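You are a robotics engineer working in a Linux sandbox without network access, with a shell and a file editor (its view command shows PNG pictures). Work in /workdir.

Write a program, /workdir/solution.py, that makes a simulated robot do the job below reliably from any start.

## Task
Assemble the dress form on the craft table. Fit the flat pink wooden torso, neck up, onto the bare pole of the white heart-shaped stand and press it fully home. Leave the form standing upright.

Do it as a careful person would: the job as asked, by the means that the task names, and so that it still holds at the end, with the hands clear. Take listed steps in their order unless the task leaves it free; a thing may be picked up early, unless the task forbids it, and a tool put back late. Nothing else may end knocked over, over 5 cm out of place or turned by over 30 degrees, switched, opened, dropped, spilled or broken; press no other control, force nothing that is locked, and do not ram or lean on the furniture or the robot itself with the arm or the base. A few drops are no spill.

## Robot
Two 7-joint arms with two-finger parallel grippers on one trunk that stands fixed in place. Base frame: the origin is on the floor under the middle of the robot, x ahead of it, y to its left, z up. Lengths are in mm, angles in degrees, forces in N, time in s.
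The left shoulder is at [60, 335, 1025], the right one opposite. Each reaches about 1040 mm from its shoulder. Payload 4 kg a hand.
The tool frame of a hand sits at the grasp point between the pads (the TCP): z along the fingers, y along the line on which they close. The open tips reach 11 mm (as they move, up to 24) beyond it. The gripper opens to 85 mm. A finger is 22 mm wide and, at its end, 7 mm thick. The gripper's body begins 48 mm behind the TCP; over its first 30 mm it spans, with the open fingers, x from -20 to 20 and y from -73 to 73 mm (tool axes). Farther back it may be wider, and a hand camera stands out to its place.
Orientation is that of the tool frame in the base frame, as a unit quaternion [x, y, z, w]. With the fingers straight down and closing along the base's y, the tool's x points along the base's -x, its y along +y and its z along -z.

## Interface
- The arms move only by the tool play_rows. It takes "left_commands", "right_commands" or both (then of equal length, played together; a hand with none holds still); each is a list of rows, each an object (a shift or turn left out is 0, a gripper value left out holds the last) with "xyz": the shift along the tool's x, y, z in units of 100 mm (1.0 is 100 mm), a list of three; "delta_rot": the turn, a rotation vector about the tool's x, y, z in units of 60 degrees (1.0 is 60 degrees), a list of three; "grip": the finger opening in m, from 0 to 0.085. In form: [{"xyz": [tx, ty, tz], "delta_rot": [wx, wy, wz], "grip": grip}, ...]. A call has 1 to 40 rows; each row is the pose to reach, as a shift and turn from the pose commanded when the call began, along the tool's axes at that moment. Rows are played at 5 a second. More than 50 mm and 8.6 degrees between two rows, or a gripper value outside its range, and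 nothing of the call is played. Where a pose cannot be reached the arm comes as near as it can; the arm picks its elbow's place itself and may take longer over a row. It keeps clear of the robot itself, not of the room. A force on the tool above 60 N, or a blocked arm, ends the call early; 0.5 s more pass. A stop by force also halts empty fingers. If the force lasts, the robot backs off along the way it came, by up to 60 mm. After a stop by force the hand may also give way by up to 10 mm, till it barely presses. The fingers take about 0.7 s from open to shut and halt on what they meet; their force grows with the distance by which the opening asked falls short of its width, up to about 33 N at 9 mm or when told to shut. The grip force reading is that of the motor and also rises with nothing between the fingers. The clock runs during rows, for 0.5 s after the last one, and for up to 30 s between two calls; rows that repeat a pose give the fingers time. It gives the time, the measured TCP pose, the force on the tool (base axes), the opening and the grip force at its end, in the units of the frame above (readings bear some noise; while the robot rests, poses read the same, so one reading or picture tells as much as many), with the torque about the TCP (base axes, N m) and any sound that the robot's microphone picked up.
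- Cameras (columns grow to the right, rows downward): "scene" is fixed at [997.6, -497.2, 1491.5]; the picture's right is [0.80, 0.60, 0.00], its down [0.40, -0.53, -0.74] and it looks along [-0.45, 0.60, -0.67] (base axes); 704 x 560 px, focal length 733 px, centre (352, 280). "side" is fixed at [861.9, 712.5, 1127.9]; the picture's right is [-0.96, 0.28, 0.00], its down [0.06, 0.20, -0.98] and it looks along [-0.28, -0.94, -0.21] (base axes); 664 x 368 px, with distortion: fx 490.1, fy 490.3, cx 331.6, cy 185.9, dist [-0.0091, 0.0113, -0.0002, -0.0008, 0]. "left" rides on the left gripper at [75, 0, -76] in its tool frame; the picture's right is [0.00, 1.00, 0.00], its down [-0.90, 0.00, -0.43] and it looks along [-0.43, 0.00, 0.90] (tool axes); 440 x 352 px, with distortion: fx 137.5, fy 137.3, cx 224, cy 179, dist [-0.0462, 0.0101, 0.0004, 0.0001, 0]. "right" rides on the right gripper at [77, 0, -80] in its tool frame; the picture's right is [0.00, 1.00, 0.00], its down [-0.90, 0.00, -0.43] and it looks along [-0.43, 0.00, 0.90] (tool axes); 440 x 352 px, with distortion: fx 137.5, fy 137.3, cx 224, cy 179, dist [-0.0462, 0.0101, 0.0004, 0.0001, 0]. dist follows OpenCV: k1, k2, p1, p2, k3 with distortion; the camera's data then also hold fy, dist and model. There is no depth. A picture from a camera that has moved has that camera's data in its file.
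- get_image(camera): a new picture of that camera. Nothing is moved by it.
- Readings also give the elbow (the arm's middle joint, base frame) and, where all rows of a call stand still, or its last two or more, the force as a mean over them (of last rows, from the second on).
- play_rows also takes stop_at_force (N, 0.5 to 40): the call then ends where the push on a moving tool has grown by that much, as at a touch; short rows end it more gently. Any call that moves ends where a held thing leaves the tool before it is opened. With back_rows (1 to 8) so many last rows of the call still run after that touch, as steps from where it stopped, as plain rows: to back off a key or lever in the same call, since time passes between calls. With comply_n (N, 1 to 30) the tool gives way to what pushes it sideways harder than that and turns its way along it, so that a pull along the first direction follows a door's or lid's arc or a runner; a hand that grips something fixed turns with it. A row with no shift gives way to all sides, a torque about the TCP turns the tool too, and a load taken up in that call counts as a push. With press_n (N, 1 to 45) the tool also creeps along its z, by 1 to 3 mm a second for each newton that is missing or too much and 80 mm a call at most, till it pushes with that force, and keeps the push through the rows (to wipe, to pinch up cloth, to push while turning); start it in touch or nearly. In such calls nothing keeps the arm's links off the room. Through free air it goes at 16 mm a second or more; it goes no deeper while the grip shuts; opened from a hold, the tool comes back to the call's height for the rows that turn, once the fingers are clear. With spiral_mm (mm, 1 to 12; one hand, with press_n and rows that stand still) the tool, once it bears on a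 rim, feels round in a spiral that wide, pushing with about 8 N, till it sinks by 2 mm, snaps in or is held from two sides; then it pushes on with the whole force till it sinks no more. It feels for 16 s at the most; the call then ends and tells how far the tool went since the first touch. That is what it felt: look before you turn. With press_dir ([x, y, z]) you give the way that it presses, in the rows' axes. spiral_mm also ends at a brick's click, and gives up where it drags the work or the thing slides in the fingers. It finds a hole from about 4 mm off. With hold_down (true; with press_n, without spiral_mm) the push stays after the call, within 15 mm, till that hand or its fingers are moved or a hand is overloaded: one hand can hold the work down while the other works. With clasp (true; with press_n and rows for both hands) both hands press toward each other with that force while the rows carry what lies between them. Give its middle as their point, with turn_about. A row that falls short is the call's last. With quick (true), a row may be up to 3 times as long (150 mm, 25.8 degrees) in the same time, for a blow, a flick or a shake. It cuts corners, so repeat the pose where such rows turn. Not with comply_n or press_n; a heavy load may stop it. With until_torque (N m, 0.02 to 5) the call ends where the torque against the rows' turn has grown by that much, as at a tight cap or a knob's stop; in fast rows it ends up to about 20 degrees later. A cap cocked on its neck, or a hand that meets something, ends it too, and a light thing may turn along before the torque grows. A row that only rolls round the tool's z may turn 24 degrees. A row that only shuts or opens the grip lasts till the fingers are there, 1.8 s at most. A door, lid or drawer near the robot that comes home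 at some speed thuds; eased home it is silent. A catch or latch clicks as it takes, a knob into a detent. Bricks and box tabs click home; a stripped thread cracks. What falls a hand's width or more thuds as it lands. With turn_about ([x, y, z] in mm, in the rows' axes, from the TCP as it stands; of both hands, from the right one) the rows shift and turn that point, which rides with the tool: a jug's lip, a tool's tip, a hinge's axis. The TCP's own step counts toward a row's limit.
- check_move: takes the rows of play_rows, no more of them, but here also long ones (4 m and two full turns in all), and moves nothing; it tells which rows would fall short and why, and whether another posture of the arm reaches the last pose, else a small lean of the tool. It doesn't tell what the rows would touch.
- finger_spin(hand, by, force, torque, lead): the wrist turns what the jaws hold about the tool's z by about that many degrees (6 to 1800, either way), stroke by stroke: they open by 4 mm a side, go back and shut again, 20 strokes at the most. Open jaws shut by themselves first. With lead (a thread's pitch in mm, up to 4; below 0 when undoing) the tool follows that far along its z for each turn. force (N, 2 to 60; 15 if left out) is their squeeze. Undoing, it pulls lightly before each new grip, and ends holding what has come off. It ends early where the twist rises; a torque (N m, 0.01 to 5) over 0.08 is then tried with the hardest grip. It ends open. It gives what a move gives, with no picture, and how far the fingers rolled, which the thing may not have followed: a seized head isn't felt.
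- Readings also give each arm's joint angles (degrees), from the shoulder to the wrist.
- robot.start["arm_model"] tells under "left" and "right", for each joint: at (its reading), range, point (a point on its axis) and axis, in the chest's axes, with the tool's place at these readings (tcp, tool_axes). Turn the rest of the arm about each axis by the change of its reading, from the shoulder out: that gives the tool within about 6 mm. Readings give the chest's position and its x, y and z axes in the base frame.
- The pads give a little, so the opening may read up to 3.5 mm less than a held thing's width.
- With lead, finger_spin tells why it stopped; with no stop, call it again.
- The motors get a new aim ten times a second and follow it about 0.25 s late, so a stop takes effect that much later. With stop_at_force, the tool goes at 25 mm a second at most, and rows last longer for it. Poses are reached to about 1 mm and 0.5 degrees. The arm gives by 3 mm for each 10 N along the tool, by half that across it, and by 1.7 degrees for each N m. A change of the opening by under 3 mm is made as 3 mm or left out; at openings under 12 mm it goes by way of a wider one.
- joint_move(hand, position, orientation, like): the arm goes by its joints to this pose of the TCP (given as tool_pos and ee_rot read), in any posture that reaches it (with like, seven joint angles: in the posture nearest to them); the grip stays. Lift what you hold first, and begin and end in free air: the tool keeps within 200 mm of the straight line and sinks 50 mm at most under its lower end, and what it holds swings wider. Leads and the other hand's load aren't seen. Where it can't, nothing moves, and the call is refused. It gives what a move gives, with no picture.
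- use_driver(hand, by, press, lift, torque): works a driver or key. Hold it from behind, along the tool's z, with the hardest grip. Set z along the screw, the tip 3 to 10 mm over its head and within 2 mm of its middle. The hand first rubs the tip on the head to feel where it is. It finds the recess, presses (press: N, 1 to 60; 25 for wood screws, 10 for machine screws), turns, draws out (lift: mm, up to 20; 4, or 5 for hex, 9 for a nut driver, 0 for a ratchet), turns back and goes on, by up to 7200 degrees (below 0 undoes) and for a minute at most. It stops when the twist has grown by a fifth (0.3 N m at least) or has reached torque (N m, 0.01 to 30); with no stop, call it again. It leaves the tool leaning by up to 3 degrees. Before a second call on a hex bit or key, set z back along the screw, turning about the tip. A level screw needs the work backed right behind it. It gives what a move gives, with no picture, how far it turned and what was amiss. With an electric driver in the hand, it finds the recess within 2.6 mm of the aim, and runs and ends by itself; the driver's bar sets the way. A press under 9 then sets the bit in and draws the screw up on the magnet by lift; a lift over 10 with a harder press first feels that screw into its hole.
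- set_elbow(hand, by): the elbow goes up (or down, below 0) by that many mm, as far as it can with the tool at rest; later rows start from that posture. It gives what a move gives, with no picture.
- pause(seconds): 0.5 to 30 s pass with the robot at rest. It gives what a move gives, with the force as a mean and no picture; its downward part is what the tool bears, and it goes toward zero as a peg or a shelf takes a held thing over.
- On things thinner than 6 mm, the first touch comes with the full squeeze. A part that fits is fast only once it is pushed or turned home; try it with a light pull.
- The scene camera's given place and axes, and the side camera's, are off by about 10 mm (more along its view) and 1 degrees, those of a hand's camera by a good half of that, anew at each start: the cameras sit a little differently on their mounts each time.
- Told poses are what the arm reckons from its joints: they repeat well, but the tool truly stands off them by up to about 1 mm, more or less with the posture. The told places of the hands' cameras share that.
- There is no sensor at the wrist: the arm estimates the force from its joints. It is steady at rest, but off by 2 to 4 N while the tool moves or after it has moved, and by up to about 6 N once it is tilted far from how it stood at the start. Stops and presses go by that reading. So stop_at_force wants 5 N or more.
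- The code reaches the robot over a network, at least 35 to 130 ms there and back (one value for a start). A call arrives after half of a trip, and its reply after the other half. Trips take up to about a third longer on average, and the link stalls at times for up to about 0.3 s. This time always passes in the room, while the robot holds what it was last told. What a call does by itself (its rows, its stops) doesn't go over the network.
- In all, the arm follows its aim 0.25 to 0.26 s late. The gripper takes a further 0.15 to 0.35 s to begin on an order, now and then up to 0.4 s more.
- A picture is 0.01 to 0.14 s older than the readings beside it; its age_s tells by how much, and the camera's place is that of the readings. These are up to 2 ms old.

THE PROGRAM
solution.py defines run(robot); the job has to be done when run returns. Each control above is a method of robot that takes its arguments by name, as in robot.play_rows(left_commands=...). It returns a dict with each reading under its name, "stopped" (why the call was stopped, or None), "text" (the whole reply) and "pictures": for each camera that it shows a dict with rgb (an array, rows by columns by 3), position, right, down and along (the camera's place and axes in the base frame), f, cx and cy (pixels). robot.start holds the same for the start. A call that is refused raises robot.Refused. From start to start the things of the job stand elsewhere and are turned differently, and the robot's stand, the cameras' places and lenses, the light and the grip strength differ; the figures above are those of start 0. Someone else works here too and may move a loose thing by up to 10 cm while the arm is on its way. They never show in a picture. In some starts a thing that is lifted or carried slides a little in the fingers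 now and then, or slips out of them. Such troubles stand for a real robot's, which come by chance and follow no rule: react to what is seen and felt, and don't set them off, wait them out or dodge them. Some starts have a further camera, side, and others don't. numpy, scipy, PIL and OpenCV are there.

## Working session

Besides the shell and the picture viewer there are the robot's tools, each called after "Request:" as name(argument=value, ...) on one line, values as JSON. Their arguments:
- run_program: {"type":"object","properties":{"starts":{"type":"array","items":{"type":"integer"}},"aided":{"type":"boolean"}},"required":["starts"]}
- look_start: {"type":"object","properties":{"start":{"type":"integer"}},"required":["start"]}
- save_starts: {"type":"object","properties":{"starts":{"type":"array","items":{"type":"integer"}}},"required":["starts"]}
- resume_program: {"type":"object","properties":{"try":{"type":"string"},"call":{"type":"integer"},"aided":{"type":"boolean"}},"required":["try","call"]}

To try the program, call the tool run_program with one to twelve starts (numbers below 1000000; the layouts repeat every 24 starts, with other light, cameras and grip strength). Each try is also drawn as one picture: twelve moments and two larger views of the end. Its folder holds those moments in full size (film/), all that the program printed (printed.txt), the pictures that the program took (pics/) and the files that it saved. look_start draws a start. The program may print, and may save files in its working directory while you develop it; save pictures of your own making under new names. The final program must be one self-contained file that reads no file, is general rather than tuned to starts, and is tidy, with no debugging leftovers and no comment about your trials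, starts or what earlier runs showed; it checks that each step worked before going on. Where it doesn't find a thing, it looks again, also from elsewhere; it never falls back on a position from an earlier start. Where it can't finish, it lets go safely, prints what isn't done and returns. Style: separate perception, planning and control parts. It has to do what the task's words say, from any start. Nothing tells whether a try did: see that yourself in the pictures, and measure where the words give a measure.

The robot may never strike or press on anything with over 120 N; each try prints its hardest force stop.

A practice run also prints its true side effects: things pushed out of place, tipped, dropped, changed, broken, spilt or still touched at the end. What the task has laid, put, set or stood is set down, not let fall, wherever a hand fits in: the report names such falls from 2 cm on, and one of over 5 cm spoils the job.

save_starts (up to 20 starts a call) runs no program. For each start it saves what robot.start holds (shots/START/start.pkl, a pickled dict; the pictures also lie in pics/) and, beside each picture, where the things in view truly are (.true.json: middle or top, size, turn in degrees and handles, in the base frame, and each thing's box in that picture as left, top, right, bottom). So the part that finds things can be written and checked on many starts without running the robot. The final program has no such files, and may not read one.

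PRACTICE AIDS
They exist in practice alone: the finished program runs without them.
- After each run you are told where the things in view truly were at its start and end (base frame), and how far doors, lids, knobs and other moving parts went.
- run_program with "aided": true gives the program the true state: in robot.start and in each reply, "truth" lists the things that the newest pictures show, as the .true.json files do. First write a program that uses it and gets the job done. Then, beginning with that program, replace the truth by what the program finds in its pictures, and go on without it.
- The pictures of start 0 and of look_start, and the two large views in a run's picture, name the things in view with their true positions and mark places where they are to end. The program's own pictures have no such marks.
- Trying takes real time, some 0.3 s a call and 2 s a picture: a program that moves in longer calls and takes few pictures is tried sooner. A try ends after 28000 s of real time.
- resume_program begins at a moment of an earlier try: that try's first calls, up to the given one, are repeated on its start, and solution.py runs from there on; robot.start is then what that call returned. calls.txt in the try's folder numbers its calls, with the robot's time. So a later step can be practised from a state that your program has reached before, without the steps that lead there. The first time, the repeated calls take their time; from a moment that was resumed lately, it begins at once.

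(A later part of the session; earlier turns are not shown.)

```bash
cd /workdir; cat src/c_planning.py src/d_control.py
```

```text
# ------------------------------------------------------------------ planning

# A way to hold the torso: where the pads lie, what they span, how wide they are on
# their way there, and how far the torso may then sit off its planned pose.
Hold = namedtuple("Hold", "place width opening doubt")
HIPS = Hold(shift(y=HIP_HEIGHT), HIP_WIDTH, 64.0, (0.3, 2, 1.5, 4, 1, 3))
FACES = Hold(shift(y=66), 2 * TORSO.high, 48.0, (2, 2, 0.15, 0.3, 0.3, 4))

STAND_POINTS = np.vstack([HEART.points[::4] + HEART.high * UP,
                          np.linspace(0, POLE_TOP, 12)[:, None] * UP])


def cheapest(options):
    return min(options, key=lambda option: option[0], default=None)


def hip_grasp(lean):
    """The tool in the lying torso's frame: across the hips, the camera at the hole's end."""
    lowest = 11 * abs(np.sin(np.radians(lean)))
    beyond = (TORSO.high - 0.5 - lowest) / np.cos(np.radians(lean))
    return (HIPS.place @ turn(z=90) @ turn(y=180 + lean)
            @ shift(x=lean / 8, z=beyond - tip_reach(HIP_WIDTH)))


def face_grasp(dip, side):
    """The tool in the torso's frame: pads on the faces, the camera at the hole's end."""
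    return FACES.place @ turn(y=90 * side) @ turn(z=-90) @ turn(y=dip) @ shift(z=-4)


def flat(middle, yaw):
    """The torso face up with its middle at this place."""
    return shift(*middle) @ turn(z=yaw) @ inverse(shift(*MIDDLES["torso"]))


def upright(place, heading, grasp):
    """The torso neck up with its hole at this place, the holding tool on this heading."""
    pose = turn(x=90)
    return shift(*place) @ turn(z=heading - bearing((pose @ grasp)[:3, 2])) @ pose


def glide(start, goal, long_way=False):
    """The pose at a share of the way as a function, the way's length and its turn and roll."""
    change = inverse(start) @ goal
    swing = unit(np.cross(UP, change[:3, 2])) * angle_between(UP, change[:3, 2])
    roll = bearing((inverse(turn(*swing)) @ change)[:, 0])
    if long_way:
        roll -= np.copysign(360, roll)

    def at(share):
        return start @ shift(*share * change[:3, 3]) @ turn(*share * swing) @ turn(z=share * roll)

    return at, np.linalg.norm(change[:3, 3]), np.hypot(np.linalg.norm(swing), roll), roll


def leg(start, goal, stride, twist=7.5, long_way=False):
    """Poses from start to goal, no farther apart than this, with a soft start and stop."""
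    at, length, angle, _ = glide(start, goal, long_way)
    count = int(np.ceil(max(length / stride, angle / twist, 1)))
    pace = np.r_[0.5, np.ones(count - 1), 0.5] if count > 2 else np.ones(count)
    return [at(share) for share in np.cumsum(pace) / pace.sum()]


class Planner:
    """Chooses grasps, places and ways that are within reach and clear of everything."""

    def __init__(self, start, scene):
        self.scene, self.shoulder, self.roll_sign = scene, {}, {}
        self.inland = None      # an x at which the torso is known to lie safely on the table
        chest = frame(np.transpose(start["chest axes"]), start["chest position"])
        for hand in HANDS:
            model = start["arm_model"][hand]
            shoulder, elbow, wrist = np.array(model["point"])[[1, 3, 5]]
            self.shoulder[hand] = apply(chest, shoulder)
            self.roll_sign[hand] = np.sign(np.dot(model["axis"][6], model["tool_axes"][2]))
        self.upper_arm, self.forearm, self.hand_length = np.linalg.norm(
            np.diff([shoulder, elbow, wrist, model["tcp"]], axis=0), axis=1)

    def wrist(self, tool):
        return tool[:3, 3] - self.hand_length * tool[:3, 2]

    def strain(self, hand, tool):
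        """Grows as the arm stretches or its wrist bends; infinite out of reach."""
        arm = self.wrist(tool) - self.shoulder[hand]
        span, bend = np.linalg.norm(arm), angle_between(arm, tool[:3, 2])
        spare = self.upper_arm + self.forearm - span
        if not 9 < spare < 440:
            return np.inf
        swivel = np.degrees(np.arccos(
            (self.forearm ** 2 + span ** 2 - self.upper_arm ** 2) / (2 * self.forearm * span)))
        return 20 / spare + (bend / 100) ** 4 if bend - swivel < 108 else np.inf

    def clearance(self, hand, tool, gap, others=True, floor=True):
        """The least room around a hand at this pose and around what it holds."""
        scene, boxes = self.scene, hand_boxes(gap)
        holder = scene.parent.get("torso")
        bodies, obstacles = [(tool, boxes)], [np.full((1, 3), 1e4)]
        if holder == hand:
            bodies.append((tool @ scene.local["torso"], TORSO_BOX))
        if scene.knows("stand"):
            obstacles.append(apply(scene.pose("stand"), STAND_POINTS))
        if others:
            other = OTHER[hand]
            obstacles.append(apply(scene.pose(other), box_points(hand_boxes(scene.gap[other]))))
            if holder in (other, "stand"):
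                obstacles.append(apply(scene.pose("torso"), TORSO.points[::3]))
        room = [box_distance(b, apply(inverse(pose), np.vstack(obstacles))) for pose, b in bodies]
        if floor:
            room += [apply(pose, box_points(b))[:, 2].min() - scene.pose("table")[2, 3]
                     for pose, b in bodies]
        return min(room)

    def routes(self, hand, start, goal, roll_joint, stride, twist):
        """Clear ways to the goal as lists of poses, the simplest first."""
        gap = self.scene.gap[hand]
        ends = [self.clearance(hand, pose, gap) for pose in (start, goal)]
        roll = glide(start, goal)[3]
        wound = abs(roll_joint + self.roll_sign[hand] * roll) > 170 and abs(roll) > 100
        detours = [(0, 0), (60, 0), (60, 60), (140, 60), (140, 160), (40, 200)]
        for long_way, (rise, back) in itertools.product((wound, not wound), detours):
            level = max(start[2, 3], goal[2, 3])
            a, b = (shift(*back * unit((self.shoulder[hand] - pose[:3, 3]) * [1, 1, 0]))
                    @ shift(z=rise and level + rise - pose[2, 3]) @ pose for pose in (start, goal))
            path = leg(a, b, stride, twist, long_way)
            if rise:
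                path = leg(start, a, stride) + path + leg(b, goal, stride)
            if all(self.clearance(hand, pose, gap) > min(20, 0.6 * min(ends))
                   and self.strain(hand, pose) < np.inf for pose in path[:-1]):
                yield path

    def drawn_in(self, hand, tool):
        """The pose, shifted toward the shoulder until the arm has some reach to spare."""
        inward = shift(*10 * unit((self.shoulder[hand] - self.wrist(tool)) * [1, 1, 0]))
        for _ in range(50):
            if np.linalg.norm(self.wrist(tool) - self.shoulder[hand]) > self.upper_arm + self.forearm - 25:
                tool = inward @ tool
        return tool

    def lookout(self, hand, place, height=300):
        """A pose from which the hand's camera, kept on its present side, sees this place."""
        heading = bearing(np.subtract(place, self.shoulder[hand][:2])) / 2
        camera_up = apply(self.scene.pose(hand), [1, 0, 0]) - self.scene.pose(hand)[:3, 3]
        tool = pointing(heading, 45) if camera_up @ [1, 0, 1] > 0.8 else pointing(heading, 60, 180)
        eye = apply(shift(*place) @ self.scene.pose("table") @ turn(z=heading), [-0.6 * height, 0, height])
        tool[:3, 3] = eye - (tool @ self.scene.mount[hand].pose)[:3, 3]
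        return self.drawn_in(hand, tool)

    def pick(self, hand, torso):
        """The best (cost, grasp) by the hips of the torso lying at this pose, or None."""
        options = []
        for lean in range(-25, 40, 5):
            tool = torso @ hip_grasp(lean)
            way = [tool @ shift(z=-back) for back in (0, 30, 60)]
            room = min(self.clearance(hand, pose, HIPS.opening, False, False) for pose in way)
            strain = max(self.strain(hand, pose) for pose in way)
            if room > 3 and strain < np.inf:
                options.append((strain + (lean / 18) ** 2 + 8 / room, hip_grasp(lean)))
        return cheapest(options)

    def viewpoints(self, viewer, holder_heading):
        """Poses (cost, tool) from which the free hand sees the torso's face over the pole."""
        top = self.scene.pole_top()
        options = []
        for skew, distance, dip in itertools.product(range(-20, 50, 5), (105, 135, 170, 210), (20, 8)):
            heading = holder_heading - SIDE[viewer] * (90 - skew)
            tool = pointing(heading, dip)
            eye = top + apply(turn(z=heading), [-distance, 0, 0.7 * distance])
            tool[:3, 3] = eye - (tool @ self.scene.mount[viewer].pose)[:3, 3]
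            cost = self.strain(viewer, tool) + abs(skew) / 15 + distance / 100 - dip / 50
            if cost < np.inf:
                options.append((cost, tool))
        return sorted(options, key=lambda option: option[0])

    def viewpoint(self, viewer, holder_heading):
        """The best of these poses that is clear of the other hand as it now stands."""
        for _, tool in self.viewpoints(viewer, holder_heading):
            if self.clearance(viewer, tool, FULLY_OPEN) > 25:
                return tool
        raise Setback("no place from which to see the hole and the pole")

    def neck_press(self, neck):
        """The hand and its pose that lay the side of the closed fingers on the neck."""
        options = []
        for hand, dip, roll in itertools.product(HANDS, (3, 10), (0, 180)):
            heading = bearing(neck - self.shoulder[hand])
            tool = (shift(*neck) @ pointing(heading, dip) @ shift(x=11, z=6 - tip_reach(0))
                    @ turn(z=roll))
            turning = angle_between(tool[:3, 0], self.scene.pose(hand)[:3, 0])
            options.append((self.strain(hand, tool) + dip / 20 + turning / 90, hand, tool))
        return cheapest(options)[1:]

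    def fitting(self, hand, grasps):
        """The best (cost, grasp, heading) for holding the torso over the pole, or None."""
        top = self.scene.pole_top()
        straight = bearing(top - self.shoulder[hand])
        options = []
        for heading in straight + np.arange(-30, 40, 10):
            views = self.viewpoints(OTHER[hand], heading)
            for penalty, grasp in grasps:
                strain = max(self.strain(hand, upright(top + rise * UP, heading, grasp) @ grasp)
                             for rise in (-HOLE_DEPTH, 25))
                if views and strain < np.inf:
                    options.append((strain + views[0][0] + penalty, grasp, heading))
        return cheapest(options)

    def roles(self, torso):
        """The best (cost, giver, taker's grasp) for a torso lying at this pose, or None."""
        options = []
        for giver in HANDS:
            taker = OTHER[giver]
            hips = self.pick(giver, torso)
            faces = self.fitting(taker, [((25 - dip) / 25, face_grasp(dip, SIDE[giver]))
                                         for dip in (25, 15, 5)])
            if hips and faces:
                options.append((hips[0] + faces[0], giver, faces[1]))
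        return cheapest(options)

    def free_places(self, inset):
        """Places for the torso's middle away from the stand, this far beyond its first one."""
        stand = self.scene.middle("stand")
        places = [np.array([self.inland + inset, y, stand[2] + TORSO.high])
                  for y in range(-300, 301, 60)]
        return [place for place in places if np.linalg.norm(place - stand) > 130]

    def laying(self, hand):
        """The best (cost, tool, way) that brings the held torso down on the table, or None.

        Held by its faces it comes down leaning on its edge. The way slants so that
        the neck trails, in case that has sagged.
        """
        now, options = self.scene.pose(hand), []
        for place, yaw, tilt in itertools.product(self.free_places(10), range(0, 360, 30),
                                                  (-65, 0, 65)):
            torso = flat(place, yaw)
            tool = torso @ shift(y=35, z=90) @ turn(y=tilt) @ self.scene.grasp()
            way = torso[:3, :3] @ [0, -40, -100]
            _, length, angle, _ = glide(now, tool)
            cost = self.strain(hand, tool) + self.strain(hand, shift(*way) @ tool)
            if tool[2, 2] < -0.7 and cost < np.inf and min(
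                    self.clearance(hand, pose, HIPS.opening, False, False)
                    for pose in (tool, shift(*way) @ tool)) > 25:
                options.append((cost + length / 200 + angle / 90, tool, way))
        return cheapest(options)

    def sliding(self):
        """The best (cost, hand, tool, way) to slide the lying torso nearer, or None.

        The closed fingertips bear on its middle. If no straight way to a place where it
        can be picked up is clear of the stand, it first goes sideways.
        """
        scene = self.scene
        torso, middle = scene.pose("torso"), scene.middle("torso")
        ways = [(penalty, (place - middle) * [1, 1, 0])
                for penalty, inset in enumerate((10, -20, -45)) for place in self.free_places(inset)
                if self.roles(shift(*place - middle) @ torso)]
        ways += [(9, np.array([-20, y, 0])) for y in (-120, 120)]
        outline = apply(torso, TORSO.points) - scene.middle("stand")
        options = []
        for (penalty, way), hand, veer, dip in itertools.product(
                ways, HANDS, range(-50, 51, 25), (70, 50, 32)):
            stages = np.linspace(0, 1, 8)[:, None] * way
            passing = np.linalg.norm(outline + stages[:, None], axis=2).min(1)
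            tool = (shift(*middle + TORSO.high * UP)
                    @ pointing(bearing(middle - self.shoulder[hand]) + veer, dip)
                    @ shift(x=11, z=-tip_reach(0)))
            poses = [tool @ shift(z=-60)] + [shift(*stage) @ tool for stage in stages]
            strain = max(self.strain(hand, pose) for pose in poses)
            if strain < np.inf and passing.min() > min(passing[0], 36) - 6:
                room = min(self.clearance(hand, pose, 0, False, False) for pose in poses)
                if room > 6:
                    cost = penalty + strain + np.linalg.norm(way) / 200 + 10 / room
                    options.append((cost, hand, tool, way))
        return cheapest(options)

    def meeting(self, giver, grasp):
        """Where the torso changes hands, flat and low, and the grasp from the taker's side."""
        torso, stand = self.scene.middle("torso"), self.scene.middle("stand")
        options = []
        for flip in (0, 180):
            grasps = {giver: self.scene.grasp(), OTHER[giver]: turn(y=flip) @ grasp}
            for x, y, rise, yaw in itertools.product(range(-50, 100, 20), range(-300, 301, 40),
                                                     (92, 185), range(30, 151, 15)):
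                pose = flat((self.inland + x, y, stand[2] + rise), yaw + flip)
                cost = (sum(self.strain(hand, pose @ grasps[hand]) for hand in HANDS)
                        + abs(x - 50) / 100 + abs(y - torso[1]) / 400 + rise / 80 + flip / 400)
                left, right = (self.wrist(pose @ grasps[hand]) for hand in HANDS)
                if cost < np.inf and left[1] - right[1] > 220:
                    options.append((cost, pose, grasps))
        for _, pose, grasps in sorted(options, key=lambda option: option[0]):
            tools = [(hand, pose @ grasps[hand] @ shift(z=-back))
                     for hand in HANDS for back in (0, 40, 80)]
            if min(self.clearance(*tool, HIPS.opening, False) for tool in tools) > 25:
                return pose, grasps[OTHER[giver]]
        raise Setback("no room to pass the torso from hand to hand")


def tap_offsets():
    """Where to try for the hole: where it is seen, then on rings around that."""
    rings = ((0, 2), (0.5, 6), (0, 1), (1.0, 10))
    return [apply(turn(z=360 * k / count), [radius, 0, 0])
            for radius, count in rings for k in range(count)]


# ------------------------------------------------------------------- control

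class Rig:
    """Moves the arms, takes the pictures and keeps the scene up to date."""

    MOST_ROWS, MOST_TURN = 40, 125

    def __init__(self, robot):
        self.robot, self.reply, self.sounds = robot, robot.start, []
        self.scene = Scene(robot.start)
        self.planner = Planner(robot.start, self.scene)
        self.aim = dict(self.scene.told)        # the commanded poses, which rows start from
        self.hold = None                        # how the torso is held, if it is

    def holder(self):
        return self.scene.parent["torso"] if self.hold else None

    def note(self, reply):
        self.reply = reply
        self.scene.read(reply)
        self.sounds.append(str(reply.get("heard")))
        if self.hold and (self.scene.gap[self.holder()] < 0.6 * self.hold.width
                          or "left the tool" in str(reply["stopped"])):
            self.hold, self.aim = None, dict(self.scene.told)
            self.scene.forget("torso")
            raise Setback("the torso slipped out of the fingers")

    def force(self, hand):
        return np.array(self.reply[hand + "_wrist_force"])

    def view(self, hand):
        return self.scene.take(View(hand, self.robot.get_image(camera=hand)["pictures"][hand]))

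    def steps(self, hand, path):
        """The poses as steps from the commanded pose, running on past half a turn."""
        steps = [np.zeros(6)]
        for pose in path:
            step = to_step(inverse(self.aim[hand]) @ pose)
            other = np.r_[step[:3], step[3:] - 360 * unit(step[3:])]
            steps.append(min(step, other, key=lambda s: np.linalg.norm(s - steps[-1])))
        return np.array(steps[1:])

    @staticmethod
    def commands(hand, steps, gap=None):
        grip = {} if gap is None else {"grip": gap / 1000}
        return {hand + "_commands": [{"xyz": list(step[:3] / 100),
                                      "delta_rot": list(step[3:] / 60), **grip} for step in steps]}

    def play(self, hand, path, gap=None, pressing=False, **options):
        """Plays the poses; returns whether the hand was stopped on the way."""
        while path:
            steps = self.steps(hand, path[:self.MOST_ROWS])
            steps = steps[np.maximum.accumulate(np.linalg.norm(steps[:, 3:], axis=1)) < self.MOST_TURN]
            try:
                reply = self.robot.play_rows(**self.commands(hand, steps, gap), **options)
            except self.robot.Refused as refusal:
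                raise Setback(f"a move was refused: {refusal}") from refusal
            self.aim[hand], path = path[len(steps) - 1], path[len(steps):]
            self.note(reply)
            lag = to_step(inverse(self.aim[hand]) @ self.scene.told[hand])
            if reply["stopped"] or (not pressing and np.abs(lag).max() > 5):
                self.aim[hand] = self.scene.told[hand]
                return True
            if not pressing:
                trust = min(0.9, 0.3 + np.linalg.norm(steps[-1]) / 100)
                self.aim[hand] = self.aim[hand] @ to_pose(trust * lag)
        return False

    def line(self, hand, tool, stride):
        """The told poses along a straight way on which the tool truly gets to this pose."""
        return leg(self.aim[hand], self.scene.as_told(hand, tool), stride, twist=5)

    def move(self, hand, tool, stride=20.0):
        """A straight move through free air."""
        path = self.line(hand, tool, stride)
        if self.play(hand, path + path[-1:]):
            raise Setback(f"the {hand} hand did not get where it was sent")

    def push(self, hand, tool, stride=1.5):
        """A straight move that may meet something; the arm gives like a spring."""
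        self.play(hand, self.line(hand, tool, stride), pressing=True)

    def touch(self, hand, tool):
        """Goes slowly toward this pose until it meets something."""
        self.play(hand, self.line(hand, tool, 2.5), pressing=True, stop_at_force=6)

    def wipe(self, hand, tool):
        """A straight move during which the hand bears down steadily."""
        self.play(hand, self.line(hand, tool, 8), pressing=True,
                  press_n=10, press_dir=list(-UP @ self.aim[hand][:3, :3]))
        self.aim[hand] = self.scene.told[hand]

    def grip(self, hand, gap):
        self.play(hand, [self.aim[hand]] * 2, gap, pressing=True)
        return self.scene.gap[hand]

    def can_follow(self, hand, path):
        sparse = self.steps(hand, path)[::-int(np.ceil(len(path) / self.MOST_ROWS))][::-1]
        try:
            return "fall short" not in self.robot.check_move(**self.commands(hand, sparse))["text"]
        except self.robot.Refused:
            return False

    def steer(self, hand, goal, gap):
        """Follows a clear way to a told pose, if the arm's posture allows one."""
        pace = (25, 6) if self.holder() == hand else (40, 7)
        roll_joint = self.reply[hand + "_joint angles"][6]
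        for path in self.planner.routes(hand, self.aim[hand], goal, roll_joint, *pace):
            if self.can_follow(hand, path):
                if not self.play(hand, path + path[-1:], gap):
                    return True
                if self.reply["stopped"]:
                    raise Setback(f"the {hand} hand met something on its way")
                break
        return False

    def swing(self, hand, goal):
        """Goes to a told pose by the joints, in whatever posture reaches it."""
        try:
            self.note(self.robot.joint_move(
                hand=hand, position=list(goal[:3, 3]),
                orientation=list(Rotation.from_matrix(goal[:3, :3]).as_quat())))
        except self.robot.Refused:
            return False
        self.aim[hand] = self.scene.told[hand]
        return True

    def travel(self, hand, tool, gap=None):
        """Goes to a pose; if need be, the arm changes its posture well above the table."""
        goal = self.scene.as_told(hand, tool)
        if self.planner.clearance(hand, tool, self.scene.gap[hand]) < 3:
            raise Setback(f"there is no room where the {hand} hand has to go")
        if self.steer(hand, goal, gap):
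            return
        high = self.scene.pose("table")[2, 3] + 290
        start, end = (self.planner.drawn_in(hand, shift(z=max(0, high - pose[2, 3])) @ pose)
                      for pose in (self.aim[hand], goal))
        self.steer(hand, start, gap)
        if not (self.aim[hand][2, 3] > high - 110 and self.swing(hand, end)
                and self.steer(hand, goal, gap)):
            raise Setback(f"the {hand} arm finds no way")
```

```bash
cd /workdir; cat src/e_task.py
```

```text
# ---------------------------------------------------------------------- task

class Job:
    """The steps of the assembly; each checks its outcome and raises Setback if it failed."""

    PRESS_FORCE, NECK_FORCE, FIRM = 20.0, 32.0, 14.0
    SEARCH_PLACES = ((800, 170), (960, 130), (690, 140), (850, 400))
    MOST_SETBACKS, MOST_IN_A_ROW = 16, 5

    def __init__(self, robot):
        self.rig = Rig(robot)
        self.scene, self.planner = self.rig.scene, self.rig.planner
        self.face_grasp = None      # how the hand that fits the torso is to take it
        self.pressed_home = False

    def hole_offset(self):
        """Where the mouth of the hole is, from the top of the pole."""
        return self.scene.pose("torso")[:3, 3] - self.scene.pole_top()

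    def look(self, hand, parts=("stand", "torso")):
        """Takes a picture; returns which of the parts it shows."""
        view = self.rig.view(hand)
        return {part for part in parts if self.scene.track(view, part)}

    def step_aside(self, hand, *places):
        """Takes a free hand up and out of the way of work at these places."""
        side, tool = SIDE[hand], self.scene.pose(hand)
        beyond = max(side * place[1] for place in places) + 230
        if side * tool[1, 3] < beyond or tool[2, 3] < self.scene.pole_top()[2] + 60:
            place = (min(place[0] for place in places), side * beyond)
            self.rig.travel(hand, self.planner.lookout(hand, place), FULLY_OPEN)

    # Getting the torso into the hand that fits it

    def survey(self):
        """Looks over the table from more and more places until both parts are found."""
        seen = set()
        for x, y in self.SEARCH_PLACES:
            for hand in HANDS:
                self.rig.travel(hand, self.planner.lookout(hand, (x, SIDE[hand] * y)), FULLY_OPEN)
                seen |= self.look(hand)
            if len(seen) == 2:
                return
        raise Setback("cannot find the " + " or the ".join({"stand", "torso"} - seen))

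    def close_on(self, hand, hold, grasp):
        """Shuts the fingers; backs out if the torso is not between them as planned."""
        if abs(self.rig.grip(hand, 0) - hold.width) > 4:
            self.rig.grip(hand, hold.opening)
            self.rig.move(hand, self.scene.pose(hand) @ shift(z=-70))
            raise Setback("the fingers did not close on the torso")
        self.scene.place("torso", hand, inverse(grasp), hold.doubt, hold.place)
        self.rig.hold = hold

    def hover(self, hand):
        """Comes down over the lying torso, looking again at each stop; returns the grasp."""
        for back in (110, 40, 40, 40):
            before = self.scene.pose("torso")
            plan = self.planner.pick(hand, before)
            if plan is None:
                raise Setback("the torso is out of reach")
            self.rig.travel(hand, before @ plan[1] @ shift(z=-back), HIPS.opening)
            if "torso" not in self.look(hand):
                raise Setback("the torso is not where it was")
            moved = to_step(inverse(before) @ self.scene.pose("torso"))
            if back < 50 and np.abs(moved).max() < 5:
                return plan[1]
        raise Setback("the torso does not lie still")

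    def pick(self, hand):
        """Lifts the torso off the table by its hips."""
        rig, scene = self.rig, self.scene
        self.step_aside(OTHER[hand], self.scene.middle("torso"))
        grasp = self.hover(hand)
        tool = scene.pose("torso") @ grasp
        rig.move(hand, tool @ shift(z=-14))
        rig.touch(hand, shift(z=-12) @ tool @ shift(z=-3))
        if not -11 < scene.pose(hand)[2, 3] - tool[2, 3] < 3:
            rig.move(hand, tool @ shift(z=-70))
            raise Setback("the fingers did not come down on the table")
        scene.feel_table(hand)
        growth = tip_reach(HIP_WIDTH) - tip_reach(scene.gap[hand])
        rig.move(hand, shift(z=scene.pose(hand)[2, 3] + growth - tool[2, 3]) @ tool)
        self.close_on(hand, HIPS, grasp)
        rig.move(hand, shift(z=30) @ scene.pose(hand), 12)

    def slide_nearer(self):
        """Slides the lying torso over the table with closed fingertips."""
        rig, scene = self.rig, self.scene
        plan = self.planner.sliding()
        if plan is None:
            raise Setback("the torso is out of reach")
        _, hand, tool, way = plan
        start = scene.middle("torso")
        self.step_aside(OTHER[hand], start, start + way)
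        rig.travel(hand, shift(z=130) @ tool @ shift(z=-60), FULLY_OPEN)
        if "torso" not in self.look(hand) or np.linalg.norm(scene.middle("torso") - start) > 10:
            raise Setback("the torso is not where it was")
        tool = shift(*scene.middle("torso") - start) @ tool
        rig.grip(hand, 0)
        rig.travel(hand, shift(z=25) @ tool)
        rig.touch(hand, shift(z=-8) @ tool)
        rig.wipe(hand, shift(*way) @ scene.pose(hand))
        scene.forget("torso")
        rig.move(hand, shift(z=30) @ scene.pose(hand))
        rig.travel(hand, self.planner.lookout(hand, (start + way)[:2]), FULLY_OPEN)
        if "torso" in self.look(hand) and np.linalg.norm(scene.middle("torso") - start) < 20:
            raise Setback("the torso does not slide")

    def fetch(self):
        """Finds both parts and picks the torso up, or slides it to where that can be done."""
        scene, planner = self.scene, self.planner
        self.survey()
        if scene.parent["torso"] == "stand":
            return
        planner.inland = planner.inland or scene.middle("torso")[0]
        plan = planner.roles(scene.pose("torso"))
        if plan is None:
            return self.slide_nearer()
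        _, giver, self.face_grasp = plan
        self.pick(giver)

    def pass_over(self):
        """The free hand takes the torso by its faces, then the other lets go."""
        rig, scene, giver = self.rig, self.scene, self.rig.holder()
        taker = OTHER[giver]
        meeting, grasp = self.planner.meeting(giver, self.face_grasp)
        self.step_aside(taker, meeting[:3, 3], scene.middle("torso"))
        rig.travel(giver, meeting @ scene.grasp())
        scene.loosen("torso", HIPS.doubt, HIPS.place)
        if "torso" not in self.look(giver):
            raise Setback("the torso has turned in the fingers")
        rig.travel(taker, shift(z=60) @ meeting @ grasp @ shift(z=-100), FACES.opening)
        self.look(taker, ["torso"])
        rig.travel(taker, scene.pose("torso") @ grasp @ shift(z=-55))
        rig.move(taker, scene.pose("torso") @ grasp, 12)
        self.close_on(taker, FACES, grasp)
        rig.grip(giver, FULLY_OPEN)
        rig.move(giver, scene.pose(giver) @ shift(z=-70))
        self.look(giver)

    # Fitting it

    def over_pole(self, heading, rise, offset=(0, 0, 0)):
        """The tool's pose with the torso neck up, its hole this far from the pole's top."""
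        return upright(self.scene.pole_top() + rise * UP + offset, heading, self.scene.grasp()) @ self.scene.grasp()

    def present(self):
        """Brings the torso neck up over the pole, and the free hand's camera beside it."""
        rig, scene, holder = self.rig, self.scene, self.rig.holder()
        viewer = OTHER[holder]
        for _ in range(4):
            plan = self.planner.fitting(holder, [(0, self.scene.grasp())])
            if plan is None:
                raise Setback("the stand is out of reach with this grasp")
            heading, top = plan[2], self.scene.pole_top()
            self.step_aside(viewer, top, self.scene.middle("torso"))
            above = self.over_pole(heading, 25)
            rise = max(above[2, 3] - scene.pose(holder)[2, 3], 0)
            rig.move(holder, shift(z=rise) @ scene.pose(holder), 15)
            rig.travel(holder, above)
            tool = self.planner.viewpoint(viewer, heading)
            rig.travel(viewer, shift(z=70) @ tool @ shift(z=-70), FULLY_OPEN)
            scene.loosen("stand", (2, 2, 0, 0, 0, 2))
            if not self.look(viewer, ["stand"]):
                self.seek_stand(viewer)
            elif np.linalg.norm(self.scene.pole_top() - top) < 10:
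                rig.move(viewer, tool)
                return heading
        raise Setback("the stand does not stay in its place")

    def seek_stand(self, hand):
        """Looks round the stand's last place, from high above the held torso."""
        for offset in ((0, 60), (0, -60), (-100, 0), (100, 0), (0, 200), (0, -200)):
            tool = self.planner.lookout(hand, self.scene.pole_top()[:2] + offset, 380)
            if self.planner.clearance(hand, tool, FULLY_OPEN) > 25:
                self.rig.travel(hand, tool)
                if self.look(hand, ["stand"]):
                    return
        raise Setback("cannot find the stand")

    def watch(self):
        """Measures the hole against the pole anew, with each hand's camera across the other's."""
        scene, holder, top = self.scene, self.rig.holder(), self.scene.pole_top()
        scene.loosen("torso", (1.5, 1.5, 0.3, 0.1, 0.1, 2.5), FACES.place)
        scene.loosen("stand", (1.5, 1.5, 0, 0, 0, 1))
        scene.place(OTHER[holder], None, np.eye(4), (1, 1, 1, 0.3, 0.3, 0.3))
        across, along = self.rig.view(OTHER[holder]), self.rig.view(holder)
        if not scene.track(across, "stand") or np.linalg.norm(self.scene.pole_top() - top) > 15:
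            raise Setback("the stand is not where it was")
        if not scene.track(across, "torso"):
            scene.loosen("torso", (5, 5, 0, 0, 0, 12), FACES.place)
            if not scene.track(across, "torso"):
                raise Setback("the torso is not in the fingers as it was")
        for part in ("stand", "torso"):
            scene.fit(along, part)

    def tap(self, heading, offset):
        """Lowers the torso lightly; returns whether the pole slid into the hole."""
        rig, holder = self.rig, self.rig.holder()
        rig.move(holder, self.over_pole(heading, 2.5, offset), 3)
        for depth in (3, 6, 9):
            rig.push(holder, self.over_pole(heading, -depth, offset))
            if self.hole_offset()[2] > 1.6 - depth:
                return False
        self.watch()
        return self.hole_offset()[2] < -6 and np.linalg.norm(self.hole_offset()[:2]) < 1.8

    def thread(self, heading):
        """Gets the pole into the hole, measuring before each try."""
        rig, holder = self.rig, self.rig.holder()
        self.watch()
        rig.move(holder, self.over_pole(heading, 6), 6)
        for offset in tap_offsets():
            self.watch()
            if self.tap(heading, apply(turn(z=heading), offset)):
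                return
            rig.push(holder, shift(z=5 - self.hole_offset()[2]) @ self.scene.pose(holder), 3)
        raise Setback("the pole does not find the hole")

    def press(self, hand, limit):
        """Pushes straight down, firmly past the fit's snap or up to the limit; eases off."""
        rig = self.rig
        heard, start, rest = len(rig.sounds), self.scene.pose(hand), rig.force(hand)[2]
        for travel in np.arange(12, limit + 14, 4):
            rig.push(hand, shift(z=-travel) @ start)
            self.pressed_home = any("snap" in s or "click" in s for s in rig.sounds[heard:])
            sunk = start[2, 3] - self.scene.pose(hand)[2, 3]
            force = rig.force(hand)[2] - rest
            if force > (self.FIRM if self.pressed_home else limit) or sunk > 10:
                break
        rig.push(hand, shift(z=-sunk) @ start, 4)
        return force

    def fit_torso(self):
        """Sets the torso on the pole, presses it home and lets go."""
        rig, scene, holder = self.rig, self.scene, self.rig.holder()
        heading = self.present()
        self.thread(heading)
        seated = upright(self.scene.pole_top() - HOLE_DEPTH * UP, heading, self.scene.grasp())
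        scene.place("torso", "stand", inverse(scene.pose("stand")) @ seated, scene.SEATED_DOUBT)
        rig.hold = None
        self.press(holder, self.PRESS_FORCE)
        rig.grip(holder, FACES.opening)
        rig.move(holder, scene.pose(holder) @ shift(z=-70), 12)

    def press_neck(self):
        """Presses on the neck with the side of the closed fingers, which cannot slip off it."""
        rig = self.rig
        neck = apply(self.scene.pose("torso"), [0, TORSO_LENGTH, 0])
        hand, tool = self.planner.neck_press(neck)
        self.step_aside(OTHER[hand], neck)
        rig.travel(hand, shift(z=20) @ tool, 0)
        rig.move(hand, shift(z=2) @ tool, 5)
        if self.press(hand, self.NECK_FORCE) > self.NECK_FORCE - 4:
            self.pressed_home = True
        rig.move(hand, shift(z=20) @ tool, 5)
        rig.move(hand, shift(z=20) @ tool @ shift(z=-90))

    def inspect(self):
        """Whether the form stands upright with the torso home on its pole."""
        scene = self.scene
        scene.loosen("stand", (2, 2, 0, 0, 0, 2))
        seen = self.look("left") | self.look("right")
        if (len(seen) < 2 or self.hole_offset()[2] > -8
                or angle_between(scene.pose("torso")[:3, 1], UP) > 8):
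            scene.forget("torso")
            raise Setback("the torso is not seen on the pole")
        return self.pressed_home

    # The whole job

    def release(self, way):
        """Lowers the holding hand this way until it or the torso is down, and lets go."""
        rig, scene, holder = self.rig, self.scene, self.rig.holder()
        rig.touch(holder, shift(*way) @ scene.pose(holder))
        opening, rig.hold = rig.hold.width + 14, None
        scene.forget("torso")
        rig.grip(holder, opening)
        rig.move(holder, shift(z=10) @ scene.pose(holder) @ shift(z=-80), 8)

    def put_back(self):
        """Lays the held torso on the table again."""
        rig, scene, holder = self.rig, self.scene, self.rig.holder()
        rig.move(holder, shift(z=25) @ scene.pose(holder), 8)
        plan = self.planner.laying(holder)
        if plan is None:
            raise Setback("no place to lay the torso down")
        _, tool, way = plan
        self.step_aside(OTHER[holder], tool[:3, 3], scene.middle("torso"))
        rig.travel(holder, tool)
        self.release(way)

    def withdraw(self):
        for hand in HANDS:
            tool = shift(z=40) @ self.scene.pose(hand) @ shift(z=-60)
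            with contextlib.suppress(Setback):
                self.rig.move(hand, self.planner.drawn_in(hand, tool))

    def advance(self, setbacks_in_a_row):
        """Does the next step that the state of things calls for; returns whether all is done."""
        if self.rig.hold and setbacks_in_a_row >= 2:
            self.put_back()
        elif self.rig.hold is FACES:
            self.fit_torso()
        elif self.rig.hold is HIPS:
            self.pass_over()
        elif self.scene.parent.get("torso") != "stand":
            self.fetch()
        elif self.inspect():
            return True
        else:
            self.press_neck()
        return False

    def assemble(self):
        """Works until the form is seen assembled or the setbacks pile up; returns which."""
        setbacks = in_a_row = 0
        for _ in range(4 * self.MOST_SETBACKS):
            try:
                if self.advance(in_a_row):
                    return True
                in_a_row = 0
            except Setback as setback:
                print("Setback:", setback)
                setbacks, in_a_row = setbacks + 1, in_a_row + 1
                if setbacks >= self.MOST_SETBACKS or in_a_row >= self.MOST_IN_A_ROW:
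                    break
        return False

    def let_go(self):
        """Sets a held torso down, in a good place if there is one, and clears the hands."""
        with contextlib.suppress(Setback):
            if self.rig.hold:
                self.put_back()
        with contextlib.suppress(Setback):
            if self.rig.hold:
                self.release((TABLE_HEIGHT - self.scene.middle("torso")[2]) * UP)
        self.withdraw()


def run(robot):
    job = Job(robot)
    done = job.assemble()
    job.let_go()
    print("The dress form is assembled." if done else
          "Not done: the torso is not pressed home on the stand's pole.")
```

```bash
cd /workdir; ls runs | tail -30; cat dev/trace.py; cat dev/x_drop.py; cat dev/lib.py; cat dev/sm.py; cat dev/ed.py
```

```text
022_start12
022_start13
022_start14
022_start15
022_start16
022_start17
022_start18
022_start19
022_start20
022_start21
023_start0
023_start1
023_start13
023_start14
023_start18
023_start2
023_start6
023_start9
024_start1
024_start15
024_start2
024_start20
024_start21
024_start6
025_start11
025_start12
025_start17
025_start2
025_start20
025_start6


# ======================= development tracing (not part of the final program)
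import pickle, time, traceback
_run = run
np.set_printoptions(precision=2, suppress=True, linewidth=220)
class _Tap:
    def __init__(s, r):
        s._r = r; s.start = r.start; s.Refused = r.Refused; s.log = [('start', {}, r.start)]; s.t = 0; s.n = 0
    def __getattr__(s, name):
        f = getattr(s._r, name)
        def call(**kw):
            try: rep = f(**kw)
            except s.Refused as e:
                print('      REFUSED', name, e); s.log.append((name, kw, str(e))); raise
            s.log.append((name, kw, rep)); s.n += 1; s.t = rep.get('t', s.t)
            if name == 'check_move':
                if 'fall short' in rep['text']: print('      check:', rep['text'][:230].replace('\n', ' '))
            elif name != 'get_image':
                h = kw.get('hand') or ('left' if 'left_commands' in kw else 'right')
                print('   #%d t%.1f %s %s x%d' % (s.n, s.t, name[:5], h, len(kw.get(h + '_commands', []))), rep[h + '_tool_pos'], 'F', rep[h + '_wrist_force'], 'gap', rep[h + '_finger_gap'], rep[h + '_finger_force'], 'q', np.round(rep[h + '_joint angles']).astype(int).tolist(), rep.get('heard') or '', (rep['stopped'] or '')[:90])
            for t in rep.get('truth', []) if name == 'get_image' else []:
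                if t['name'][:6] in ('heart-', 'pink t'): print('        truth', t['name'][:5], t.get('centre'), t.get('yaw'), t.get('tilt'))
            return rep
        return call
_fits = []
def _plain(s): return {**vars(s), 'mount': {h: vars(m) for h, m in s.mount.items()}}
def _wrap():
    fit = Scene.fit
    def traced(s, view, part, *a, **k):
        before = s.pose(part); snap = copy.deepcopy(s)
        r = fit(s, view, part, *a, **k); T = s.pose(part)
        if not hasattr(view, 'no'): view.no = len(_T.log) - 1 - [n == 'get_image' and kw['camera'] == view.hand for n, kw, _ in _T.log[::-1]].index(True)
        _fits.append((view.no, view.hand, part, r, _plain(snap), _plain(copy.deepcopy(s))))
        if r is not None: print('      fit %d #%d %s %s %.2f' % (len(_fits) - 1, view.no, view.hand, part, r), apply(T, MIDDLES[part]), 'yaw %.1f' % bearing(T[:, 0]), 'moved', to_step(inverse(before) @ T), s.parent[part], 'table %.1f' % s.pose('table')[2, 3])
        return r
    Scene.fit = traced
    for name in [n for n in vars(Job) if callable(getattr(Job, n)) and n not in ('__init__', 'pole_top', 'hole_offset', 'over_pole', 'grasp', 'torso_middle', 'tap', 'hover', 'look', 'watch', 'advance', 'assemble', 'close_on')]:
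        def mk(f, name):
            def g(s, *a, **k):
                print('>>', name, [x for x in a if isinstance(x, (str, float, int))], 't%.1f' % _T.t)
                try: r = f(s, *a, **k)
                except Setback as e: print('<< SETBACK', name, e); raise
                return r
            return g
        setattr(Job, name, mk(getattr(Job, name), name))
    push = Rig.push
    def tpush(s, *a, **k):
        push(s, *a, **k); sc = s.scene
        if s.hold: print('        hole-pole', sc.pose('torso')[:3, 3] - apply(sc.pose('stand'), POLE_TOP * UP), 'tilt %.1f' % angle_between(sc.pose('torso')[:3, 1], UP))
    Rig.push = tpush
    watch = Job.watch
    def twatch(s):
        watch(s); g = inverse(s.scene.local['torso']); o = s.hole_offset()
        print('      WATCH off', o, 'in torso xz', (o @ s.scene.pose('torso')[:3, :3])[[0, 2]], 'grasp', g[:2, 3], 'dip %.1f' % np.degrees(np.arcsin(-g[1, 2])))
    Job.watch = twatch
    tap = Job.tap
    def ttap(s, h, o):
        r = tap(s, h, o)
        if not r: print('      MISS', s.hole_offset(), 'aimed', o)
        return r
    Job.tap = ttap
    global spot
    sp = spot
    def spot(*a, **k):
        r = sp(*a, **k); v = a[0]
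        print('      spot', v.hand, a[2], [(*np.round(apply(T, MIDDLES[a[2]])[:2]).tolist(), round(float(np.median(look_up(v.pink, v.project(apply(inverse(a[1]) @ shift(z=a[3]) @ T, inside(TORSO.points)))))), 2)) for T in r]); return r
def run(robot):
    global _T
    import sys; out = sys.stdout; sys.stdout = open('trace.txt', 'w')
    _T = _Tap(robot); _wrap()
    try: _run(_T)
    except Exception: traceback.print_exc(file=__import__('sys').stdout)
    finally:
        pickle.dump((_T.log, _fits), open('trace.pkl', 'wb'))
        print('END t', _T.t, 'calls', _T.n)
        sys.stdout.close(); sys.stdout = out; L = open('trace.txt').read().splitlines()
        print('\n'.join([l for l in L if l.startswith(('Setback', 'Not done', 'The dress', 'Traceback')) or 'Error' in l][-8:]), 'misses', sum('MISS' in l for l in L))


# ======================= practice only: let the torso fall near the pole, once
import os
_thread = Job.thread
def _dropping(s, heading):
    if not getattr(s, 'dropped', False):
        rig, holder = s.rig, s.rig.holder()
        n = int(os.getcwd().split('start')[-1])
        off = {2: (0, 25, 0), 6: (0, 0, -18), 20: (0, 45, 0)}.get(n, (10, 60, 0))
        s.watch(); s.dropped = True
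        print('Setback: EXPERIMENT drop', off)
        rig.move(holder, s.over_pole(heading, 25, apply(turn(z=heading), off)), 6)
        hold, rig.hold = rig.hold, None
        rig.grip(holder, 40)
        rig.hold = hold
        rig.grip(holder, 0)
    return _thread(s, heading)
Job.thread = _dropping
import sys,glob,pickle,time
src=''.join(open(f).read() for f in sorted(glob.glob('/workdir/src/[a-e]_*.py')))
exec(compile(src,'/tmp/all_src.py','exec')); open('/tmp/all_src.py','w').write(src)
from show import sheet
np.set_printoptions(precision=2,suppress=True,linewidth=200)
def draw(sc,view,parts=('stand','torso'),boxes=False,k=3):
    im=cv2.resize(view.rgb.astype('u1'),None,fx=k,fy=k,interpolation=cv2.INTER_CUBIC)
    def P(uv): return tuple(np.rint(((uv+.5)*k-.5)*16).astype(int).tolist())
    for part in parts:
        if not sc.knows(part): continue
        pose=inverse(sc.camera(view))@sc.pose(part)
        e=visible_edges(view,part,pose,sc.screens(view,part))
        for uv,g in zip(view.project(apply(pose,e.points)),e.group):
            cv2.circle(im,P(uv),14,[(0,255,0),(255,255,0),(0,255,255),(255,0,255),(0,0,255),(0,0,255)][g],-1,cv2.LINE_AA,4)
    if boxes:
        for T,B in sc.screens(view,'torso'):
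            for b in B+[[2],[-2]]:
                c=np.array(list(itertools.product(*b.T)))
                for i in range(8):
                    for j in (1,2,4):
                        if not i&j:
                            q=apply(T,np.linspace(c[i],c[i|j],12)); q=q[view.shows(q,-30)]
                            uv=view.project(q)
                            for a,bb in zip(uv,uv[1:]): cv2.line(im,P(a),P(bb),(0,200,255),1,cv2.LINE_AA,4)
    return im
def load(run):
    r,_,s=str(run).partition("s"); d=glob.glob(f"/workdir/runs/{int(r):03d}_start{s or chr(42)}")[0]
    return pickle.load(open(d+'/trace.pkl','rb'))
def scene_of(state):
    sc=Scene.__new__(Scene); vars(sc).update(copy.deepcopy(state))
    for h,m in list(sc.mount.items()): sc.mount[h]=Mount.__new__(Mount); vars(sc.mount[h]).update(m)
    return sc
def view_of(log,no):
    (c,p),=log[no][2]['pictures'].items(); return View(c,p)
def overlay(run,k,z=2,crop=None,after=True,data=None,boxes=False,parts=('stand','torso')):
    log,fits=data or load(run); no,cam,part,r,a,b=fits[k]
    sc=scene_of(b if after else a); v=view_of(log,no)
    im=draw(sc,v,k=z,boxes=boxes,parts=parts)
    if crop is not None:
        c=v.project(apply(inverse(sc.camera(v))@sc.pose(crop[0]),crop[1])); w,h=crop[2:]
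        im=cv2.getRectSubPix(im,(w,h),tuple(((c+.5)*z).round()-.5))
    cv2.putText(im,f'{run}/{k} #{no} {cam} {part} {r and round(r,2)}',(5,18),0,.55,(255,255,255),2)
    return im
import sys,glob,re
def summ(d):
    L=open((glob.glob(d+'/trace.txt')+[d+'/printed.txt'])[0]).read().splitlines()
    miss=sum('MISS' in l for l in L); jm=sum(' joint ' in l[:25] for l in L); chk=sum('check:' in l for l in L)
    w=[l for l in L if 'WATCH' in l]
    print(d.split('/')[-1],'miss',miss,'jm',jm,'chk',chk,L[-1] if L else '', '|', w[-1].strip()[6:] if w else '')
    for l in L:
        if any(k in l for k in('Setback:','Not done','Error','REFUSED','thud','press_neck','>> relay','>> put_back','>> seek')): print('     ',l.strip()[:170])
a=int(sys.argv[1]); b=int(sys.argv[2]) if len(sys.argv)>2 else 999
for d in sorted(glob.glob('/workdir/runs/*')):
    if a<=int(d.split('/')[-1][:3])<=b: summ(d)
def sub(path, old, new):
    s=open(path).read(); assert s.count(old)==1,(path,old[:60],s.count(old)); open(path,'w').write(s.replace(old,new))
def between(path, a, b, new):
    s=open(path).read(); i=s.index(a); j=s.index(b,i); open(path,'w').write(s[:i]+new+s[j:])
A,B,C,D,T=['/workdir/src/%s.py'%n for n in ('a_geometry','b_perception','c_planning','d_control','e_task')]
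```

```bash
cd /workdir; python dev/sm.py 25; for s in 2 12 20; do echo == $s; grep -n -B6 -A1 "SETBACK.*did not get" runs/025_start$s/trace.txt | cut -c1-220 | head -30; done
```

```text
025_start11 miss 0 jm 0 chk 0 END t 200.3 calls 154 | off [-0.12 -0.69 -9.1 ] in torso xz [-0.53  0.43] grasp [-3.62 67.7 ] dip 25.4
      Setback: EXPERIMENT drop (10, 60, 0)
      #45 t63.7 play_ right x2 [800.4, -21.0, 955.4] F [2.2, 0.5, 2.0] gap 40.0 0.1 q [-16, 100, -114, 85, -47, -54, -31] thud
      Setback: the torso slipped out of the fingers
      REFUSED joint_move it found no way there; nothing moved
      Setback: the right arm finds no way
      REFUSED joint_move it found no way there; nothing moved
      Setback: the right arm finds no way
      >> put_back [] t107.3
025_start12 miss 1 jm 0 chk 0 END t 330.8 calls 276 | off [-0.81  0.18 -8.98] in torso xz [-0.52 -0.6 ] grasp [-4.4  67.83] dip 25.4
      Setback: the torso slipped out of the fingers
      Setback: EXPERIMENT drop (10, 60, 0)
      #64 t82.9 play_ right x2 [856.7, -30.3, 957.9] F [-1.3, -2.5, 0.2] gap 40.0 0.1 q [-15, 87, -98, 70, -65, -41, -29] thud
      Setback: the torso slipped out of the fingers
      Setback: the torso slipped out of the fingers
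      Setback: the torso slipped out of the fingers
      REFUSED joint_move it found no way there; nothing moved
      Setback: the right arm finds no way
      REFUSED joint_move it found no way there; nothing moved
      Setback: the right arm finds no way
      >> put_back [] t165.2
      #193 t229.9 play_ right x19 [845.4, -16.3, 957.9] F [-2.3, 1.6, 1.5] gap 0.0 35.5 q [-19, 84, -81, 77, -36, -16, -30] thud stopped in row 12 (right hand): the held thing 
      Setback: the torso slipped out of the fingers
      Setback: the left hand did not get where it was sent
025_start17 miss 0 jm 0 chk 0 END t 74.4 calls 48 | off [-0.77 -0.61 25.74] in torso xz [-0.96 -0.18] grasp [-3.63 67.42] dip 25.3
      Setback: EXPERIMENT drop (10, 60, 0)
      #45 t68.7 play_ right x2 [835.4, 53.4, 957.0] F [-3.1, -0.1, -0.1] gap 40.0 0.1 q [-9, 85, -91, 69, -63, -33, -34] thud
      Setback: the torso slipped out of the fingers
      Setback: the left arm finds no way
      Setback: the left arm finds no way
      Setback: the left arm finds no way
      Setback: the left arm finds no way
      Not done: the torso is not pressed home on the stand's pole.
025_start2 miss 1 jm 0 chk 0 END t 227.2 calls 166 | off [ 0.51  0.11 -8.4 ] in torso xz [-0.25  0.44] grasp [ 3.4  71.04] dip 30.2
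      #37 t54.2 play_ right x19 [790.5, -87.5, 958.6] F [-2.0, -0.1, -0.1] gap 0.0 25.2 q [-30, 77, -72, 92, -2, -15, -69] thud stopped in row 11 (right hand): the held thing l
      Setback: the torso slipped out of the fingers
      Setback: EXPERIMENT drop (0, 25, 0)
      #82 t116.1 play_ right x2 [806.9, -225.1, 958.5] F [-3.3, -1.3, -1.1] gap 40.0 0.1 q [-36, 61, -57, 86, -5, 3, -119] thud
      Setback: the torso slipped out of the fingers
      Setback: the left hand did not get where it was sent
025_start20 miss 0 jm 0 chk 0 END t 168.0 calls 124 | off [ 0.72 -0.86 -8.07] in torso xz [-1.08 -0.18] grasp [ 5.35 65.92] dip 14.7
      Setback: EXPERIMENT drop (0, 45, 0)
      Setback: the torso slipped out of the fingers
      Setback: the right hand did not get where it was sent
025_start6 miss 0 jm 0 chk 0 END t 152.7 calls 119 | off [ 3.75 -0.24 25.8 ] in torso xz [3.12 2.22] grasp [-5.86 64.47] dip 25.2
      Setback: the stand is not where it was
      Setback: EXPERIMENT drop (0, 0, -18)
      Setback: the torso slipped out of the fingers
      Setback: cannot find the torso
      Setback: cannot find the torso
      Setback: the torso is out of reach
      Not done: the torso is not pressed home on the stand's pole.
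== 2
174-      fit 49 #94 left torso 0.78 [ 792.51 -215.52  766.64] yaw 165.0 moved [ 0.26  0.3   0.06  0.01  0.   -0.23] table table 760.6
175-   #95 t136.0 play_ left x2 [739.1, -175.2, 955.5] F [-0.7, 1.2, -0.6] gap 0.0 23.3 q [22, 54, -29, 73, -74, -15, 92]  
176-   #97 t137.8 play_ left x6 [780.5, -205.5, 819.8] F [1.0, 0.3, -1.6] gap 0.0 23.6 q [23, 73, -33, 60, -53, -17, 81]  
177-   #98 t140.6 play_ left x15 [780.4, -205.7, 800.4] F [0.0, 1.5, 1.4] gap 0.0 23.6 q [23, 75, -34, 59, -49, -18, 78]  stopped in row 11 (left hand): the force on the tool changed by as much as was asked; the 
178-   #99 t144.0 play_ left x14 [769.9, -115.1, 793.6] F [1.8, -3.7, 7.9] gap 0.0 21.1 q [8, 75, -45, 76, -26, -25, 68]  
179-   #100 t145.1 play_ left x3 [768.3, -110.6, 812.4] F [1.1, 0.0, 0.6] gap 0.0 23.4 q [9, 71, -42, 77, -31, -23, 68]  
180:<< SETBACK slide_nearer the left hand did not get where it was sent
181:<< SETBACK fetch the left hand did not get where it was sent
182-Setback: the left hand did not get where it was sent
== 12
343-      fit 74 #206 left torso 1.00 [897.29  26.67 765.82] yaw 36.0 moved [ 0.25 -0.29 -0.05  0.01  0.    0.07] table table 759.9
344-   #205 t245.8 play_ left x2 [835.8, 50.2, 954.5] F [1.4, 1.5, -0.5] gap 0.0 35.3 q [15, 48, -8, 79, -33, -6, 38]  
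345-   #207 t247.6 play_ left x6 [883.8, 33.5, 818.2] F [1.0, 0.6, -0.2] gap 0.0 35.6 q [12, 67, -17, 67, -30, -13, 43]  
346-   #208 t251.1 play_ left x15 [884.5, 33.3, 793.2] F [0.4, 1.4, 0.5] gap 0.0 35.7 q [11, 70, -19, 66, -27, -16, 42]  stopped in row 15 (left hand): the force on the tool changed by as much as was asked; the 
347-   #209 t255.1 play_ left x17 [769.2, 64.7, 792.9] F [4.8, -0.4, 9.2] gap 0.0 34.2 q [4, 64, -27, 96, -15, -39, 35]  
348-   #210 t256.2 play_ left x3 [764.3, 65.2, 812.2] F [1.2, 2.3, 0.4] gap 0.0 35.5 q [4, 60, -26, 97, -18, -35, 35]  
349:<< SETBACK slide_nearer the left hand did not get where it was sent
350:<< SETBACK fetch the left hand did not get where it was sent
351-Setback: the left hand did not get where it was sent
== 20
101-      fit 23 #56 right torso 1.00 [ 843.59 -105.22  765.74] yaw 57.7 moved [-0.05 -0.46  0.03  0.    0.   -0.03] table table 759.8
102-   #57 t87.6 play_ right x2 [781.1, -124.0, 957.1] F [0.4, -0.3, -1.6] gap 0.0 21.4 q [18, 40, 3, 97, 10, -15, -10]  
103-   #59 t89.3 play_ right x6 [830.9, -110.2, 819.2] F [3.2, -1.2, -2.0] gap 0.0 21.4 q [19, 59, 5, 86, 6, -23, -10]  
104-   #60 t92.8 play_ right x15 [830.9, -109.8, 793.8] F [-0.4, -2.2, -1.5] gap 0.0 21.2 q [19, 62, 6, 86, 6, -26, -9]  stopped in row 15 (right hand): the force on the tool changed by as much as was asked; the
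105-   #61 t95.4 play_ right x10 [772.6, -122.4, 793.3] F [5.3, 1.4, 9.4] gap 0.0 18.9 q [20, 59, 6, 100, 4, -39, -8]  
106-   #62 t96.5 play_ right x3 [767.1, -124.4, 809.5] F [0.0, -2.6, -1.8] gap 0.0 21.0 q [20, 56, 6, 101, 4, -35, -8]  
107:<< SETBACK slide_nearer the right hand did not get where it was sent
108:<< SETBACK fetch the right hand did not get where it was sent
109-Setback: the right hand did not get where it was sent
```

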